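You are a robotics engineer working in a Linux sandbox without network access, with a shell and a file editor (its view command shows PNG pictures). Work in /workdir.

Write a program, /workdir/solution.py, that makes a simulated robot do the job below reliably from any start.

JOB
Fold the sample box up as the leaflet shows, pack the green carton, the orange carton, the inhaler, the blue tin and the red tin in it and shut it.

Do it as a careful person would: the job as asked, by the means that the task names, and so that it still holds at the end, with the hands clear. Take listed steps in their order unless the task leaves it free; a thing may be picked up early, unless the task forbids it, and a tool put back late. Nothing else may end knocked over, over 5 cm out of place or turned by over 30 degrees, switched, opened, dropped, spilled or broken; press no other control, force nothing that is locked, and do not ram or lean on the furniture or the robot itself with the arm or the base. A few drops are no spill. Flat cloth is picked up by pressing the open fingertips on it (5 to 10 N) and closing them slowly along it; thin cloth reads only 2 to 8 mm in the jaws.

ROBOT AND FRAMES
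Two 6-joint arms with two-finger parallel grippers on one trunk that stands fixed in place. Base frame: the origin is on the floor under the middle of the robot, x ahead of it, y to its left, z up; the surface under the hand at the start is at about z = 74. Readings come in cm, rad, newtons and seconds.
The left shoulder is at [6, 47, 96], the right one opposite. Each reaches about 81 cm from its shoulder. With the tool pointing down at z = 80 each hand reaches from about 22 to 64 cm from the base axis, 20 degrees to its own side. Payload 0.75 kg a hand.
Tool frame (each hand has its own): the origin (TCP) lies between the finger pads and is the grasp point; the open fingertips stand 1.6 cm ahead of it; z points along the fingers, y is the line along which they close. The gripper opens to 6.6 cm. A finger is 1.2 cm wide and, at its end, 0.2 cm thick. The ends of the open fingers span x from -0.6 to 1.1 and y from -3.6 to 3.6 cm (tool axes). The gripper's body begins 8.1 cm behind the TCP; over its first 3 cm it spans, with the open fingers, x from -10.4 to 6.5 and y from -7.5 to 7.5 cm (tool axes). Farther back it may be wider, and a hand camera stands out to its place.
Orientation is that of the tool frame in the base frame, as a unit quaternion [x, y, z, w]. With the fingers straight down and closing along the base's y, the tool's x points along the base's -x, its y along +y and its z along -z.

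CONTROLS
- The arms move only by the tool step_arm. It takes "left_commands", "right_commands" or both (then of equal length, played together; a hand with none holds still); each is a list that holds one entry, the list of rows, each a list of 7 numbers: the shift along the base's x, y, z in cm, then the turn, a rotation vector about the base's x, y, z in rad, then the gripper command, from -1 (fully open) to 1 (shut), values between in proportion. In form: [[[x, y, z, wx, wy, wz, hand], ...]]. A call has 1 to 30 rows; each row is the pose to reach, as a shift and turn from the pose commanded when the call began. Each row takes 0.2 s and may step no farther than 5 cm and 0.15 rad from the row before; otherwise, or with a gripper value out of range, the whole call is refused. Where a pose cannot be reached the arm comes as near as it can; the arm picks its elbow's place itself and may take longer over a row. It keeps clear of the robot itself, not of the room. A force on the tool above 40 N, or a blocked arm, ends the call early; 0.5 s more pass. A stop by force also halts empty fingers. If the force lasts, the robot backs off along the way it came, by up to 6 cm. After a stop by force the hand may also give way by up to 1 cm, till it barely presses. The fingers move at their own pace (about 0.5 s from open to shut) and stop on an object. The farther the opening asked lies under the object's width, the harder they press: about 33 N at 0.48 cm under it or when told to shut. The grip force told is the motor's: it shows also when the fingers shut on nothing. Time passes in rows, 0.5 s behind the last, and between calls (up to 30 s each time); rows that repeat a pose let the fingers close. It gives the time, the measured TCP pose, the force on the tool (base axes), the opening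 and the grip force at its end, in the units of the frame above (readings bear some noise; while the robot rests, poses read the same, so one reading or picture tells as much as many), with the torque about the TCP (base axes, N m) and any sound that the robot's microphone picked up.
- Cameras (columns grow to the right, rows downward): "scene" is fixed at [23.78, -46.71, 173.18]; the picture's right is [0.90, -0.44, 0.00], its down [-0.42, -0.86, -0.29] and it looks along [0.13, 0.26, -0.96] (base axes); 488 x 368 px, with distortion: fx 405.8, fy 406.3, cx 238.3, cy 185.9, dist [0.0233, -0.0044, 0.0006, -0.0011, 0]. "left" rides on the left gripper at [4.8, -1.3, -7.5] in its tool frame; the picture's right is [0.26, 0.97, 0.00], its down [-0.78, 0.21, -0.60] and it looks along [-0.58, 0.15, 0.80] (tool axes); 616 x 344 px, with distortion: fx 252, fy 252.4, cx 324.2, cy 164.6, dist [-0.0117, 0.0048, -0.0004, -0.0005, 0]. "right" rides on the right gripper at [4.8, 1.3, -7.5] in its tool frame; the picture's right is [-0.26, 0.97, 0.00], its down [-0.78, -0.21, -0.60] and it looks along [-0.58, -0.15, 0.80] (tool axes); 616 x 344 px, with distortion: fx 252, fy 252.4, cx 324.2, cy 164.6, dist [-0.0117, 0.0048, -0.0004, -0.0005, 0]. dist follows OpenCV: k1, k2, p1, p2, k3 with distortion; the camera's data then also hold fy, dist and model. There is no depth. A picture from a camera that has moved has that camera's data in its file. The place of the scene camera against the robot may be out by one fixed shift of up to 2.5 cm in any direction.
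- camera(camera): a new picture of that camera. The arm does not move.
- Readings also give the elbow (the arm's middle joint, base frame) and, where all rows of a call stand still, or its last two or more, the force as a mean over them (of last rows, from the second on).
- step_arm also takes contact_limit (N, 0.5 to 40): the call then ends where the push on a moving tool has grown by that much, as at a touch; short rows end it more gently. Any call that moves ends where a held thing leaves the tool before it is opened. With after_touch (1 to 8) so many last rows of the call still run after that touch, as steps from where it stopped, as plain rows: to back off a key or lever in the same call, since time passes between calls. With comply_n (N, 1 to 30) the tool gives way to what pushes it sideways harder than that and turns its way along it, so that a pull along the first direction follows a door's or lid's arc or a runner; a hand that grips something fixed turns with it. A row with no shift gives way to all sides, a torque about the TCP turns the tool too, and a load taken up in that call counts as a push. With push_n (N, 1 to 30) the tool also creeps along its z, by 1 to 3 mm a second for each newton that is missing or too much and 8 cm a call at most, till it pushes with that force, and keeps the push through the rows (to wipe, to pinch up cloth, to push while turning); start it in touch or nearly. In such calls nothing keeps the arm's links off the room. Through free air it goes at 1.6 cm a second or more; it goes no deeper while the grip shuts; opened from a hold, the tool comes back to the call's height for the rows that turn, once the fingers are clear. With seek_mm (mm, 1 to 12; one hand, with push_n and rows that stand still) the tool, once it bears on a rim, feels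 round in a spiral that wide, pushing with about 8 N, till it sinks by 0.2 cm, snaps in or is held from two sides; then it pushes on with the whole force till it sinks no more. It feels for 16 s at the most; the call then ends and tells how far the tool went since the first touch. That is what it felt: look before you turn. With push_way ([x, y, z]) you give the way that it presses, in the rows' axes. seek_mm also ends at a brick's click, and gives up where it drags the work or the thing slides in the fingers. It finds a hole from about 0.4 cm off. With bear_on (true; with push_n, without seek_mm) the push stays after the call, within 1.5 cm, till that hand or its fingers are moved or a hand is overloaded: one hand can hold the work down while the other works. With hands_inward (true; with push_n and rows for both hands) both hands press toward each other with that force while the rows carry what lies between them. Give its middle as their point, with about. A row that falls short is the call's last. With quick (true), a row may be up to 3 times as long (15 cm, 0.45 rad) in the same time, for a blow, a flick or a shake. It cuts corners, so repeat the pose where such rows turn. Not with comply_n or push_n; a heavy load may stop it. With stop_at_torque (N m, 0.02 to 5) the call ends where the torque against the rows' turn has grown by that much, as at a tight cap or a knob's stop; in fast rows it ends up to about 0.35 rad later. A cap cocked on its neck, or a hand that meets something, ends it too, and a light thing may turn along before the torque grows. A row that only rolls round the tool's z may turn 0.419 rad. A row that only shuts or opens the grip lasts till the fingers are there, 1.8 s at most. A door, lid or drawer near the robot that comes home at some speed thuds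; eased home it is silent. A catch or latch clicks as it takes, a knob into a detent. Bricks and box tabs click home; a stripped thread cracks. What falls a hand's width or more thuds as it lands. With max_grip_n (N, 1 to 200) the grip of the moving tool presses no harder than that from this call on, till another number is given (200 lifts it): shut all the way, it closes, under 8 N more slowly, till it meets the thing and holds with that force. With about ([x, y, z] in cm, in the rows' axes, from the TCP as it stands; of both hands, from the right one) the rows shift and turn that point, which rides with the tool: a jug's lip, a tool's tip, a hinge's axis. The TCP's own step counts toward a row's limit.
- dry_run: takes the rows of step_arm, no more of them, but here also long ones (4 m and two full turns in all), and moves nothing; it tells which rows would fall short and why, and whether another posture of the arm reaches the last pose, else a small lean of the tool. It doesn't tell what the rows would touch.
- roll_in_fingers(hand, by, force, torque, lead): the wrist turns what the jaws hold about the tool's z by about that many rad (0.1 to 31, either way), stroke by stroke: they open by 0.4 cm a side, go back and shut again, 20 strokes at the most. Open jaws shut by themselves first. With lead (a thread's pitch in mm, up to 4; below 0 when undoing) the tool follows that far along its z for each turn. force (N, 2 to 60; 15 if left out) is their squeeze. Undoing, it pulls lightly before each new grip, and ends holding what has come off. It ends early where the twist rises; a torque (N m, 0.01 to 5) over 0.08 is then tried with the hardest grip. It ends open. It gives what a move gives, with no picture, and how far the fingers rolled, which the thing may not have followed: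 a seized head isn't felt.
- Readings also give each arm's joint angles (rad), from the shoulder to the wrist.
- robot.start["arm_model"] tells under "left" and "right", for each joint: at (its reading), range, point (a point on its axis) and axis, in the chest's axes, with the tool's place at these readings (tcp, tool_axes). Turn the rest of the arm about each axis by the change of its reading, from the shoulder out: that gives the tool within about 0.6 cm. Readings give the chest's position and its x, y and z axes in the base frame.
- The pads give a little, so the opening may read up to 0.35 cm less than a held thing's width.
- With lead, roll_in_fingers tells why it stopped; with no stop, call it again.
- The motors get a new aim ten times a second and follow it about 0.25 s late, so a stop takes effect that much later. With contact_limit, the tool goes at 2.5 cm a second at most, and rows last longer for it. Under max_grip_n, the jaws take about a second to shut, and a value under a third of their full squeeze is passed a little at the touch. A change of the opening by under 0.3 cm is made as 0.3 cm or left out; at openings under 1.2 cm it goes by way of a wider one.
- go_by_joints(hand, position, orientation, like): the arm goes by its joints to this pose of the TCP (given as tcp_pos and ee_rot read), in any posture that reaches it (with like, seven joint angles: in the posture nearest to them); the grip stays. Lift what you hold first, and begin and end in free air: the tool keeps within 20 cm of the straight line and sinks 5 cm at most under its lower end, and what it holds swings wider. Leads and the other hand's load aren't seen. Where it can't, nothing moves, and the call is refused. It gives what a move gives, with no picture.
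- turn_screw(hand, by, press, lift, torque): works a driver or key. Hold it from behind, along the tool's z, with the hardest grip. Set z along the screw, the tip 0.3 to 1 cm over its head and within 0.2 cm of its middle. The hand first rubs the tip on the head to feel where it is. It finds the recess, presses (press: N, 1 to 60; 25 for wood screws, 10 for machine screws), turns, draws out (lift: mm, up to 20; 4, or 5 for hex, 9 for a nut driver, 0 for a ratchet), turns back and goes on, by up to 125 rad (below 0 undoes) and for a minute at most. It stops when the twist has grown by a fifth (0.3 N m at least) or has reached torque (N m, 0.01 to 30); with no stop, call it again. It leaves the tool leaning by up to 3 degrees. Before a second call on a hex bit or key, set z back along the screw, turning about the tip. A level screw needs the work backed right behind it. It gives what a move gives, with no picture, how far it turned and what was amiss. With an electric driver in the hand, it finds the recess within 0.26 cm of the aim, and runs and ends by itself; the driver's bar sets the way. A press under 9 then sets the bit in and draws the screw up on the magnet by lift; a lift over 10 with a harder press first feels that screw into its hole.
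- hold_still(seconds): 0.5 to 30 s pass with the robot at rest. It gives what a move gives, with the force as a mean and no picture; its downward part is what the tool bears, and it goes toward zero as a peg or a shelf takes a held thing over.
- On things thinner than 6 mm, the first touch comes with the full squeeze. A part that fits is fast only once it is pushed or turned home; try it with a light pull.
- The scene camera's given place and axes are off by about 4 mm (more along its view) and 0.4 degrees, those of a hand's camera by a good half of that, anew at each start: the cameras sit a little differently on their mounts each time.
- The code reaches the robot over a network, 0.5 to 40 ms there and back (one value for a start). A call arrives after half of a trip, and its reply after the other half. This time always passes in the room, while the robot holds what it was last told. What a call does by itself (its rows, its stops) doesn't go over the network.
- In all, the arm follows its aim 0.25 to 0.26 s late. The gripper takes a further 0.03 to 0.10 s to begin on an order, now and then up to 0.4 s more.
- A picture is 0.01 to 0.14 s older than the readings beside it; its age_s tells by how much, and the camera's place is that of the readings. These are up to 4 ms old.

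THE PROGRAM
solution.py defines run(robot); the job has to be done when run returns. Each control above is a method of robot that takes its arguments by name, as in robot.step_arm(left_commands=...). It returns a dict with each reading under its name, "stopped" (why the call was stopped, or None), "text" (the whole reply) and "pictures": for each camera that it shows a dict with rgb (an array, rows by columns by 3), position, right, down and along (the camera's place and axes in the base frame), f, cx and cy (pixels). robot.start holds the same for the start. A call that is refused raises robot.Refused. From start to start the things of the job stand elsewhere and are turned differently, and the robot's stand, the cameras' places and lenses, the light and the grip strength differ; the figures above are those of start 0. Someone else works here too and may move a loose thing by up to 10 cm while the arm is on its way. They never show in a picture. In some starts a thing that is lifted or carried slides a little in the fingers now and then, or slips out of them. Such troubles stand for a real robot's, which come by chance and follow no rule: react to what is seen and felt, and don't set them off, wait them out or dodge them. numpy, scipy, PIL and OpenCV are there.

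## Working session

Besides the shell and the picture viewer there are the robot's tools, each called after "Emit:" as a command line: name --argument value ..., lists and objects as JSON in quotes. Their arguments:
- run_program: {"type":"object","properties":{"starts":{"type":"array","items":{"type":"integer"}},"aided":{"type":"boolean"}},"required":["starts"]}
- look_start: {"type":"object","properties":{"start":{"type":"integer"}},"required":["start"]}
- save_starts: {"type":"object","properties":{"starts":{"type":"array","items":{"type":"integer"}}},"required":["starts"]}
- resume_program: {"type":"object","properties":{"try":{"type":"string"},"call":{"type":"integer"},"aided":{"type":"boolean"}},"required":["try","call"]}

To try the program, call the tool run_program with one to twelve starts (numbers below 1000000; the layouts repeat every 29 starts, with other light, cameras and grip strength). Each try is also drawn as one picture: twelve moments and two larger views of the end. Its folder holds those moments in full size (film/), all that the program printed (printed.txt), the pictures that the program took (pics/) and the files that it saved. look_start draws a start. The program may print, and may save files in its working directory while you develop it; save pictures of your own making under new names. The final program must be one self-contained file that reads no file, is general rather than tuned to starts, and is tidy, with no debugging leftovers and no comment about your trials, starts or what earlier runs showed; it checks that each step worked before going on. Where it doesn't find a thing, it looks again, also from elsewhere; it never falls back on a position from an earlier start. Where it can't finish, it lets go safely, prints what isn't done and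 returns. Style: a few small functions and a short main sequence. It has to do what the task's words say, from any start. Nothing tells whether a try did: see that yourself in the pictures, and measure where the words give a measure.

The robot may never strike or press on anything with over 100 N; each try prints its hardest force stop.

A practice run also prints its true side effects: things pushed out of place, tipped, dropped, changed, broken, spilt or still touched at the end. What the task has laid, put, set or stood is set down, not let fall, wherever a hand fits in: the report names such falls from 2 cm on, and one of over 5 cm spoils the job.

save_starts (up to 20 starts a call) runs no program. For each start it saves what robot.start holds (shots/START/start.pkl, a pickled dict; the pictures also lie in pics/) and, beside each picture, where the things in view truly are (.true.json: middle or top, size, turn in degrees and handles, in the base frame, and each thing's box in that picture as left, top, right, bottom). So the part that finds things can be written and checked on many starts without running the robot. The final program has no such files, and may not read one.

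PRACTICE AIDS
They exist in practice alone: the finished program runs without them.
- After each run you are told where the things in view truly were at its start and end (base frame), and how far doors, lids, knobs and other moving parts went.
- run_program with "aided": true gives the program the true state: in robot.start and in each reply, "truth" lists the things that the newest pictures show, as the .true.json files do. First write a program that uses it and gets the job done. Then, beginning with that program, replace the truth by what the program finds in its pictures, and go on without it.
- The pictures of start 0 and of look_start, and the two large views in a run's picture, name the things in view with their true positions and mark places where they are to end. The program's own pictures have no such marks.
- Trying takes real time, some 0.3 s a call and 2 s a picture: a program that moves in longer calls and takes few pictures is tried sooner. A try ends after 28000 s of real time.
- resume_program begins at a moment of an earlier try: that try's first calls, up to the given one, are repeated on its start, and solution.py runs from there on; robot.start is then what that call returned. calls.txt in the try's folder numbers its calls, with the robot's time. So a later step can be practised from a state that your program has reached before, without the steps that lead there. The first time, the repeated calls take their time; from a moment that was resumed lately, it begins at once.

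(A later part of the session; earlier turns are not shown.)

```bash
    return tool(leaning(-55 + max(0, back + lid - 70) / 3), side * X, lid_spot(back, lid, gap))


def astride(side, lid, behind=-7.5, width=None):
    """One fingertip on the lid and the other behind the back wall, or, with a width given, still above it."""
    d = lid_spot(90, lid)[1:] - (behind, 4.1)
    lean, width = (25, width) if width else (np.arctan2(d[1], d[0]) / DEG, norm(d))
    return tool(leaning(-lean), side * Y, lid_spot(90, lid), side * width / 2), width


def fronting(side, v, z):
    return tool(leaning(45), side * X, np.array([0, v, z]))


def on_flap(side, lid, flap, gap=0):
    return fronting(side, *at(on_lid(90, lid, flap, 'flap'), (0, -27.56, -0.25 - gap))[1:])


LOWER = Stance('right', lambda side, turned: [pushing_lid(side, 42, 20), pushing_lid(side, 90, 55), astride(turned, 55, width=0.2)[0],
                                              astride(turned, 62)[0], astride(turned, 92)[0]], SIDES, SIDES)
TUCK = Stance('left', lambda side: [fronting(side, 10.5, 4), fronting(side, 7.5, 4), on_flap(side, 66, 108)], SIDES)


def lower_lid(job, side, turned):
    """Push the lid over till its wings are in, and end astride its crease."""
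    arm, B, back, lid = job.right, job.box(), job.angle('back'), job.angle('lid')
    first = B @ pushing_lid(side, back, lid, 1)
    arm.travel(shift(*-5 * B[:3, 1]) @ first, 0.2, over=23)
    arm.move(first, free=True)
    arm.settle()
    for angles in ((back, lid), (65, lid + 3), (90, min(lid + 10, 50)), (90, 55)):
        arm.follow(B @ pushing_lid(side, *angles))
    arm.move(*[(B @ astride(turned, 55, width=w)[0], w) for w in (0.2, 6.4)], speed=8)
    for behind in (-8.2, -7.5):
        T, width = astride(turned, 62, behind)
        arm.follow((B @ T, width))


def tuck_flap(job, side, turned):
    """Bend the flap back with the left hand while the right lowers the lid, and push the lid home."""
    left, right, B = job.left, job.right, job.box()

    def lower(lid):
        T, width = astride(turned, lid)
        right.follow((B @ T, width), speed=5)
    left.move(B @ fronting(side, 10.5, 5), B @ fronting(side, 10.5, 10.5), B @ on_flap(side, 62, job.angle('flap'), 1.2), free=True)
    left.settle()
    left.follow(B @ on_flap(side, 62, 85), speed=5)
    for lid, flap in ((66, 108), (71, 108), (76, 104)):
        left.follow(B @ on_flap(side, lid, flap), speed=5)
        lower(lid)
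    left.move(left.goal @ shift(0, 0, -2), speed=5)
    for lid in (84, 93):
        lower(lid)
    right.move(OPEN, shift(*Z - 0.3 * B[:3, 1]) @ right.goal)
    right.move(shift(*8 * Z - 4 * B[:3, 1]) @ right.goal, free=True)


def shut_lid(job):
    """Leaflet step 8."""
    def act():
        job.make_room(LOWER, TUCK)
        (side,), (push, turned), B = job.choose(TUCK), job.choose(LOWER), job.box()
        job.left.travel(B @ fronting(side, 9.5, 4), over=10)
        job.left.settle()
        job.left.move(B @ fronting(side, 7.5, 4), speed=5)
        lower_lid(job, push, turned)
        tuck_flap(job, side, turned)
        job.park(job.left)
        job.overlook(job.right, (0, 0, 0), 22)
        job.belief.expect('flap', 88, 3)
        job.look({'back': 88, 'lid': 92})
    job.attempts(3, 'the lid does not stay shut', lambda: job.angle('back') + job.angle('lid') > 174, act,
                 lambda: {'back': 45, 'lid': 45})


E
cat > src/p9.py <<'E'
# ---------------------------------------------------------------- the job

STEPS = (('find the things', survey), ('fold the walls', fold_walls), ('lock the front wall', lock_front),
         ('crease the lid', crease_lid), ('raise the lid', raise_lid), ('shut the lid', shut_lid))


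def run(robot):
    job = Job(robot)
    for k, (_, step) in enumerate(STEPS):
        try:
            step(job)
        except (Failed, robot.Refused) as error:
            job.release()
            print(f'Stopped, as {error}. Not done: ' + ', '.join(name for name, _ in STEPS[k:]))
            return
E
cat > dev/c6.py <<'E'
import sys; sys.path.insert(0,'/workdir/dev')
from lib import *
res=pickle.load(open('dev/lay.pkl','rb'))
EDGE={0:22,2:20,3:22,5:19,10:21,11:20,19:24,21:24,23:25,24:26,25:25,26:26,22:23,27:20}
class Rb:
    start=pickle.load(open('shots/0/start.pkl','rb'))
def go(job,label,*st,later=()):
    now=min(s.room(job.room,job.box()).max() for s in st); walls=[n for n in ('far side','near side') if job.angle(n)>65]
    out=''
    if walls and now<0.3:
        t=time.time(); p=plan_carry(job,walls,st,later,now)
        if p: job.belief.place(p[2],1); out=' ->%s%s'%(xyw(p[2]).replace(' ','').replace('.0',','),'' if abs(p[1]-between(B0[0],p[2],.5)).max()<.01 else 'via')
        else: out=' NOPLAN'
    B0[0]=job.box(); now=min(s.room(job.room,job.box()).max() for s in st)
    return (' %s%s'%(label,out) if out or now<0.3 else '')+('[%.1f]'%now if now<0.6 and (out or now<0.3) else '')
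for n in map(int,sys.argv[1:]) if sys.argv[1:] else range(29):
    job=Job(Rb); B,L,L2,G=res[n]; job.belief.place(B,1); B0=[B]; job.room.leaflet=L; job.room.board=shift(0,0,0.9)@G; job.room.edge=EDGE.get(n,0); ex=lambda **k:[job.belief.expect(a.replace('_',' '),b,1) for a,b in k.items()]
    steps=[p.stance for p in SIDE_WALLS]+list(EARS.values())+[p.stance for p in FRONT_WALL]; s=''; t0=time.time()
    for p in sorted(SIDE_WALLS,key=lambda p:-min(0,p.stance.room(job.room,job.box()).max())): s+=go(job,p.name,p.stance,later=steps[2:]); job.belief.expect(p.name,84,1)
    for k,e in enumerate(EARS): s+=go(job,e,EARS[e],later=steps[3+k:]); job.belief.expect(e,72,1)
    for p,a in zip(FRONT_WALL,(80,44)): s+=go(job,p.name,p.stance,later=steps[-1:]); job.belief.expect(p.name,a,1)
    s+=go(job,'roll',ROLL,PIN); [job.belief.expect(a,b,1) for a,b in LOCKED.items()]
    for k,(p,a) in enumerate(zip(LID_PARTS,(55,93,93))): s+=go(job,p.name,p.stance,later=[q.stance for q in LID_PARTS[k+1:]]); job.belief.expect(p.name,a,1)
    for e in SIDES: s+=go(job,'spread',SPREAD[e],later=[*SPREAD.values(),HOLD,RAISE])
    s+=go(job,'raise',RAISE,HOLD); ex(back=42,lid=20); s+=go(job,'shut',LOWER,TUCK)
    print('%2d %s %.0fs'%(n,xyw(B),time.time()-t0),s,flush=True)
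E
python dev/c6.py
```

```text
 0 ( 42.4 -26.6    6) 2s  roll ->(28,-15,-5)[-2.0] flap ->(45,-16.5-5) raise ->(30,-13.5-5)
 1 ( 32.9 -17.8  -22) 2s  near side ->(38,-19.5-20) far front ear ->(36,-18,0) roll ->(32,-9,0) near wing ->(39,-9,0) raise ->(30,-12,0)
 2 ( 36.0 -31.3   -3) 2s  near side ->(44,-33,-5) roll ->(29,-16.515)via[-3.1] far wing ->(41,-22.515)via raise ->(29,-15,15)via[-0.3] shut ->(34,-22.510)via
 3 ( 34.4 -15.5   21) 2s  near side ->(40,-18,5) roll ->(33,-9,5) near wing ->(37,-7.55) raise ->(30,-12,0)
 4 ( 32.2 -12.4  -30) 2s  near side ->(39,-24,-20) roll ->(33,-7.5-15) flap ->(41,-7.5-5) raise ->(30,-12,0)
 5 ( 37.1 -15.0    6) 2s  near side ->(40,-16.55) roll ->(33,-9,5) near wing ->(37,-7.55) raise ->(30,-12,0)
 6 ( 27.6 -22.7   -6) 2s  near side ->(40,-25.5-5) roll ->(28,-10.50) flap ->(31,-33,35) spread ->(31,-13.515)
 7 ( 27.1 -23.6  -24) 2s  near side ->(39,-24,-25) roll ->(32,-7.5-15) flap ->(44,-10.5-15) raise ->(30,-12,0)
 8 ( 32.9 -15.7  -18) 2s  near side ->(39,-22.50) far front ear ->(35,-19.50) roll ->(30,-9,0) near wing ->(32,-6,20) raise ->(31,-12,10)
 9 ( 29.8 -22.2  -14) 2s  near side ->(40,-24,0) roll ->(28,-12,0) flap ->(39,-10.50) raise ->(30,-12,0)
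10 ( 36.2  -8.1   15) 2s  far side[0.2] near side ->(40,-19.5-10) roll ->(34,-7.5-10) near wing ->(43,-7.5-10) raise ->(30,-12,0)
11 ( 34.5 -22.2   -7) 2s  near side ->(40,-22.5-5) roll ->(29,-10.5-5) flap ->(42,-10.5-5) raise ->(30,-12,0)
12 ( 33.2  -6.6  -15) 2s  near side ->(38,-18,-15) far front ear ->(34,-18,-15) near back ear ->(38,-16.5-10) roll ->(34,-7.5-10) near wing ->(39,-4.50) raise ->(30,-12,0)
13 ( 32.0 -14.3   22) 2s  near side ->(40,-27,0) far front ear ->(35,-19.50) roll ->(32,-9,0) near wing ->(37,-7.55) raise ->(30,-12,0)
14 ( 27.2 -24.1   -9) 2s  near side ->(33,-16.5-15)[-1.7] near back ear ->(36,-19.50) roll ->(29,-10.50) near wing ->(35,-7.510) spread ->(31,-12,10)
15 ( 29.1 -16.8   31) 2s  near side ->(40,-18,-5) roll ->(32,-9,-5) near wing ->(41,-9,-5) raise ->(30,-12,0)
16 ( 34.5 -11.6  -11) 2s  near side ->(40,-19.5-10) roll ->(34,-7.5-10) near wing ->(43,-7.5-10) raise ->(30,-12,0)
17 ( 29.6 -17.9   -8) 2s  near side ->(39,-19.5-15) roll ->(33,-7.5-15) flap ->(42,-4.5-10) raise ->(30,-12,0)
18 ( 38.0  -9.3  -30) 2s  top ->(35,-18,-25) roll ->(33,-7.5-15) flap ->(41,-7.5-5) raise ->(30,-12,0)
19 ( 38.9 -23.6   20) 1s  roll ->(30,-10.510) near wing ->(40,-15,10)via raise ->(31,-12,10)
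20 ( 29.4 -17.5  -27) 2s  near side ->(39,-21,-25) roll ->(29,-10.50) near wing ->(39,-9,0) raise ->(30,-12,0)
21 ( 36.7 -21.5   -2) 2s  near side ->(42,-21,0) roll ->(35,-7.50) near wing ->(41,-7.50) raise ->(31,-12,10)
22 ( 43.7 -17.2   -2) 1s  roll ->(35,-7.50) near wing ->(40,-7.50) raise ->(30,-12,0)
23 ( 45.9 -25.8  -11) 2s  roll ->(32,-9,10)via near wing ->(40,-15,10) raise ->(32,-12,20) shut ->(34,-13.510)
24 ( 39.3 -24.9   -9) 2s  near side ->(44,-25.5-10) roll ->(34,-7.5-10) near wing ->(46,-9,-10) raise ->(32,-13.5-5)
25 ( 38.7 -10.5   22) 3s  near side[0.0] far side ->(38,-15,20) roll ->(36,-7.515) raise ->(32,-12,20) shut ->(33,-12,10)
26 ( 43.6 -22.3   11) 1s  roll ->(30,-12,15)via[0.4] near wing ->(39,-16.515) raise ->(32,-13.5-5)
27 ( 35.2 -19.9  -10) 2s  near side ->(40,-24,0) roll ->(32,-9,0) near wing ->(39,-9,0) raise ->(30,-12,0)
28 ( 29.8 -12.0   25) 2s  near side ->(40,-16.50) roll ->(35,-7.50) near wing ->(39,-7.50) raise ->(30,-12,0)
```

```bash
cd /workdir; ls; ls src dev; wc -l src/*.py dev/*.py; cat src/p1.py src/p2.py
```

```text
a.png
b.png
dev
m.png
pics
runs
s0.png
shots
solution.py
src
start0
stats.py
stats2.py
stats3.py
dev:
D.pkl
D2.pkl
__pycache__
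arm0.py
c1.py
c2.py
c3.py
c4.py
c5.py
c6.py
calls.py
core.py
devkit.py
fold.py
kin.py
lay.pkl
lay.py
lib.py
mock.py
obs.py
rect.py
t1.py
t10.py
t11.py
t12.py
t13.py
t14.py
t2.py
t3.py
t4.py
t5.py
t6.py
t7.py
t8.py
t9.py
tips.py
top.py
track.py

src:
p1.py
p2.py
p3.py
p4.py
p5.py
p6.py
p7.py
p9.py
   132 src/p1.py
   115 src/p2.py
   242 src/p3.py
   174 src/p4.py
   208 src/p5.py
   158 src/p6.py
   240 src/p7.py
    15 src/p9.py
    34 dev/arm0.py
    20 dev/c1.py
    17 dev/c2.py
    15 dev/c3.py
    14 dev/c4.py
    10 dev/c5.py
    26 dev/c6.py
    11 dev/calls.py
   465 dev/core.py
   135 dev/devkit.py
   344 dev/fold.py
    43 dev/kin.py
    26 dev/lay.py
    14 dev/lib.py
    33 dev/mock.py
    44 dev/obs.py
    20 dev/rect.py
    15 dev/t1.py
     5 dev/t10.py
    25 dev/t11.py
     9 dev/t12.py
    12 dev/t13.py
    23 dev/t14.py
    32 dev/t2.py
     8 dev/t3.py
    29 dev/t4.py
    22 dev/t5.py
    12 dev/t6.py
    19 dev/t7.py
    11 dev/t8.py
    39 dev/t9.py
    10 dev/tips.py
    17 dev/top.py
   139 dev/track.py
  2982 total
"""Folds the sample box from its flat blank, packs the five samples and shuts it.

Lengths are in cm. The box frame has u across the box, v toward its front wall and z up from the table.
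"""
import re
from itertools import product

import cv2
import numpy as np
from numpy.linalg import inv, norm
from scipy.spatial.transform import Rotation

X, Y, Z = np.eye(3)
DEG = np.pi / 180
TABLE = 74.0


class Failed(Exception):
    pass


def need(ok, what='a move was stopped'):
    if not ok:
        raise Failed(what)


# ---------------------------------------------------------------- geometry

def rot(v):
    return cv2.Rodrigues(np.asarray(v, float))[0]


def rotvec(R):
    return Rotation.from_matrix(R).as_rotvec()


def pose(R=np.eye(3), p=(0, 0, 0)):
    T = np.eye(4)
    T[:3, :3], T[:3, 3] = R, p
    return T


def twist(d):
    return pose(rot(d[:3]), d[3:])


def shift(*p):
    return pose(p=p)


def turn(axis, angle, point):
    """The motion that turns about a line."""
    R, point = rot(np.asarray(axis) * angle), np.asarray(point, float)
    return pose(R, point - R @ point)


def lying(x, y, yaw, z=TABLE):
    """Level frames, one or many."""
    x, y, yaw = np.broadcast_arrays(x, y, yaw * DEG)
    c, s, o = np.cos(yaw), np.sin(yaw), np.zeros(x.shape)
    return np.stack([c, -s, o, x, s, c, o, y, o, o, o + 1, o + z, o, o, o, o + 1], -1).reshape(*x.shape, 4, 4)


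def heading(T):
    return np.arctan2(T[..., 1, 0], T[..., 0, 0]) / DEG


def at(T, p):
    return np.asarray(p, float) @ np.swapaxes(T[..., :3, :3], -1, -2) + (T[..., None, :3, 3] if T.ndim > 2 else T[:3, 3])


def unit(v):
    return np.asarray(v, float) / norm(v)


def polar(degrees, r=1):
    return r * np.array([np.cos(degrees * DEG), np.sin(degrees * DEG)])


def between(A, B, f):
    return pose(rot(rotvec(B[:3, :3] @ A[:3, :3].T) * f) @ A[:3, :3], A[:3, 3] + (B[:3, 3] - A[:3, 3]) * f)


def fractions(count):
    count = max(1, int(np.ceil(count)))
    return np.arange(1, count + 1) / count


def lattice(*axes):
    return [a.ravel() for a in np.meshgrid(*axes, indexing='ij')]


# ---------------------------------------------------------------- arm kinematics (sign: right 1, left -1)

SIGN = {'right': 1, 'left': -1}
LIMITS = np.array([[-3.05, -1.81, 0.035, -3.05, -1.83, -3.05], [3.05, 1.22, 3.1, 3.05, 2.19, 3.05]])
LINKS = ((0, 0, 0), (6, 0, 30), (0, 0, 30), (0, 0, 0), (0, 0, 0), (0, 0, 19.97))
MOUNT = {'right': twist([-0.448, -0.582, 1.759, 4.8, 1.3, -7.5]), 'left': twist([-0.544, -0.418, 1.264, 4.8, -1.3, -7.5])}


def chain(sign, q):
    """The frames behind each joint; the last is the tool's."""
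    T, frames = shift(6, -47 * sign, 96), []
    for axis, angle, link in zip((Z * sign, Y, Y, Z * sign, Y, Z * sign), q, LINKS):
        R = rot(axis * angle)
        T = T @ pose(R, R @ link)
        frames.append(T)
    return frames


def fk(sign, q):
    return chain(sign, q)[-1]


def wrist(sign, T):
    """The wrist's place, from the shoulder."""
    return T[..., :3, 3] - LINKS[5][2] * T[..., :3, 2] - (6, -47 * sign, 96)


def ik(sign, T):
    """Joint angles for one pose or many, elbow up. Beyond its reach the arm is taken as stretched."""
    x, y, z = np.moveaxis(wrist(sign, T), -1, 0)
    upper, bend = np.hypot(6, 30), np.arctan2(6, 30)
    elbow = np.arccos(np.clip((x * x + y * y + z * z - upper ** 2 - 900) / (60 * upper), -1, 1))
    lift = np.arctan2(np.hypot(x, y), z) - np.arctan2(30 * np.sin(elbow), upper + 30 * np.cos(elbow))
    waist = np.arctan2(y, x)
    c, s, C, S = np.cos(waist), np.sin(waist), np.cos(lift + elbow), np.sin(lift + elbow)
    M = np.stack([c * C, s * C, -S, -s, c, 0 * c, c * S, s * S, C], -1).reshape(*c.shape, 3, 3) @ T[..., :3, :3]
    roll, spin = np.arctan2(M[..., 1, 2], M[..., 0, 2]), np.arctan2(M[..., 2, 1], -M[..., 2, 0])
    return np.stack([waist * sign, lift - bend, elbow + bend, roll * sign, np.arccos(np.clip(M[..., 2, 2], -1, 1)), spin * sign], -1)


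# ---------------------------------------------------------------- the box: u across, v toward the front wall, z up

CARD = 0.3


def _panels():
    """name: (parent, point on the crease, crease axis, outline of the flat blank)"""
    def both(*pts):
        return list(pts) + [(-u, v) for u, v in pts[::-1]]
    P = {'base': (None, (0, 0), X, both((9.15, -7.16), (9.15, 7.16))),
         'front': ('base', (0, 7.16), X, both((9.3, 7.16), (9.3, 12.06))),
         'top': ('front', (0, 12.06), X, both((8.86, 12.06), (8.86, 12.74))),
         'inner': ('top', (0, 12.74), X, both((8.86, 12.74), (8.57, 17.43))),
         'back': ('base', (0, -7.16), -X, both((9.15, -12.04), (9.15, -7.16))),
         'lid': ('back', (0, -12.04), -X, both((8.68, -25.36), (8.68, -12.04))),
         'flap': ('lid', (0, -25.36), -X, both((7.0, -29.35), (8.17, -25.36)))}
    for s, n in ((1, 'far '), (-1, 'near ')):
        def one(*pts):
            return [(s * u, v) for u, v in pts][::s]
        P[n + 'side'] = ('base', (s * 9.15, 0), -s * Y, one((9.15, -6.83), (14.02, -6.83), (14.02, 6.83), (9.15, 6.83)))
        P[n + 'front ear'] = (n + 'side', (0, 6.83), X,
                              one((9.45, 6.83), (13.83, 6.83), (13.83, 10.8), (12.83, 12.79), (9.45, 12.79)))
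        P[n + 'back ear'] = (n + 'side', (0, -6.83), -X,
                             one((9.45, -12.49), (12.83, -12.49), (13.83, -10.5), (13.83, -6.83), (9.45, -6.83)))
        P[n + 'wing'] = ('lid', (s * 8.68, 0), -s * Y, one((8.68, -24.65), (12.74, -23.07), (12.74, -17.2), (11.69, -15.15),
                                                          (10.42, -13.51), (9.6, -13.0), (8.68, -12.75)))
        P[n + 'tab'] = ('inner', (0, 17.43), X, one((3.35, 17.41), (6.75, 17.41), (6.65, 17.73), (3.45, 17.73)))
    return P


PANELS = _panels()
NAMES = list(PANELS)
OUTLINE, STEP, LINE = range(3)


def panel_frames(angles):
    """For each panel, the motion from the flat blank (its mid-plane at z = 0) into the box frame."""
    F = []
    for (parent, point, axis, _), angle in zip(PANELS.values(), angles):
        F.append(F[NAMES.index(parent)] @ turn(axis, angle, (*point, 0)) if parent else shift(0, 0, CARD / 2))
    return np.array(F)


class Edges:
    """Points along the card's edges, creases and slots, and the faces that hide them."""

    def __init__(self):
        self.faces, self.slabs, rows = [], [], []
        self.moved_by = np.zeros((len(NAMES), len(NAMES)))
        for k, (name, (parent, point, axis, outline)) in enumerate(PANELS.items()):
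            if parent:
                self.moved_by[k] = self.moved_by[NAMES.index(parent)]
                self.moved_by[k, k] = 1
            A = np.c_[np.array(outline), np.zeros(len(outline))]
            D = np.roll(A, -1, 0) - A
            N = np.cross(D / norm(D, axis=1)[:, None], Z)
            self.faces.append((np.r_[N, [Z, -Z]], np.r_[(N * A).sum(1), CARD / 2, CARD / 2]))
            self.slabs.append(np.r_[A + Z * CARD / 2, A - Z * CARD / 2])
            for a, d, n in zip(A, D, N):
                crease = parent not in (None, 'front', 'top', 'inner') and abs(n @ axis) + abs((a - (*point, 0)) @ n) < 0.01
                count = max(1, int(norm(d) / 0.6))
                rows += [[k, *(a + d * (i + 0.5) / count + Z * up * CARD / 2), *unit(d), *n, up, crease and up > 0]
                         for i in range(count) for up in (1, -1)]
        rows += [[0, s * u, 6.45, 0.05, *X, *Y, 1, 2] for s in (1, -1) for u in np.linspace(3.8, 6.3, 5)]
        rows = np.array(rows)
        self.panel, self.point, self.along, self.out = rows[:, 0].astype(int), rows[:, 1:4], rows[:, 4:7], rows[:, 7:10]
        self.up, self.crease, self.slot = rows[:, 10], rows[:, 11] == 1, rows[:, 11] == 2

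    def cast(self, F, eye, rays):
        depth = np.full(len(rays), np.inf)
        for T, (N, offset) in zip(F, self.faces):
            N = N @ T[:3, :3].T
            slope = rays @ N.T + 1e-12
            t = (offset - N @ (eye - T[:3, 3])) / slope
            enter, leave = np.where(slope < 0, t, 0).max(1), np.where(slope > 0, t, np.inf).min(1)
            depth = np.where(enter < leave, np.minimum(depth, enter), depth)
        return depth

    def visible(self, pic, C, angles):
        """The edges that a camera at C (box frame) sees: pixels, normals, kinds, widths and Jacobians."""
        F = panel_frames(angles)
        R = F[self.panel, :3, :3]
        P, along, out = (np.einsum('nij,nj->ni', R, v) for v in (self.point, self.along, self.out))
        P += F[self.panel, :3, 3]
        eye, face = C[:3, 3], R[:, :, 2] * self.up[:, None]
        view = P - eye
        a, b, dist = (face * view).sum(1), (out * view).sum(1), norm(view, axis=1)
        line = (self.crease & (np.abs(angles[self.panel]) < 0.15) | self.slot) & (a < 0)
        q = view @ C[:3, :3]
        px = pixels(pic, q)
        i = np.flatnonzero((line | (a * b < 0) & ~self.slot) & (q[:, 2] > 2) & inside(pic, px, 4))
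        i = i[self.cast(F, eye, view[i] / dist[i, None]) > dist[i] - np.where(self.slot[i], 0.35, 0.05)]
        side = np.cross(along[i], view[i])
        slant = norm(side, axis=1)
        side *= (np.sign(((out + face)[i] * side).sum(1)) / slant)[:, None]
        tangent, across, outward = (pixels(pic, q[i] + 0.05 * v @ C[:3, :3]) - px[i] for v in (along[i], out[i], side))
        n = tangent[:, ::-1] * (-1, 1)
        n *= (np.sign((n * outward).sum(1)) / norm(n, axis=1))[:, None]
        behind = np.array([self.cast(F, eye, view[i] / dist[i, None] + side * off)
                           for off in (1 / pic['f'], 3 / pic['f'] + 0.4 / dist[i, None])])
        step = (behind > dist[i] + 0.8).all(0) & np.isfinite(behind[0])
        kind = np.select([line[i], np.isinf(behind).all(0), step], [LINE, OUTLINE, STEP], -1)
        width = np.where(kind == LINE, np.maximum(1, np.abs((across * n).sum(1)) * 2.9), 1)
        keep = (kind >= 0) & (slant > 0.25 * dist[i])
        i, n = i[keep], n[keep]
        g = pic['f'] / q[i, 2:] * np.c_[n, -(n * q[i, :2]).sum(1) / q[i, 2]]
        axes = np.array([T[:3, :3] @ p[2] for T, p in zip(F, PANELS.values())])
        points = np.array([at(T, (*p[1], 0)) for T, p in zip(F, PANELS.values())])
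        by_angle = np.einsum('nkj,nj->nk', np.cross(axes, P[i, None] - points), g @ C[:3, :3].T) * self.moved_by[self.panel[i]]
        return px[i], n, kind[keep], width[keep], np.c_[np.cross(g, q[i]), -g], by_angle, self.panel[i]


EDGES = Edges()
```

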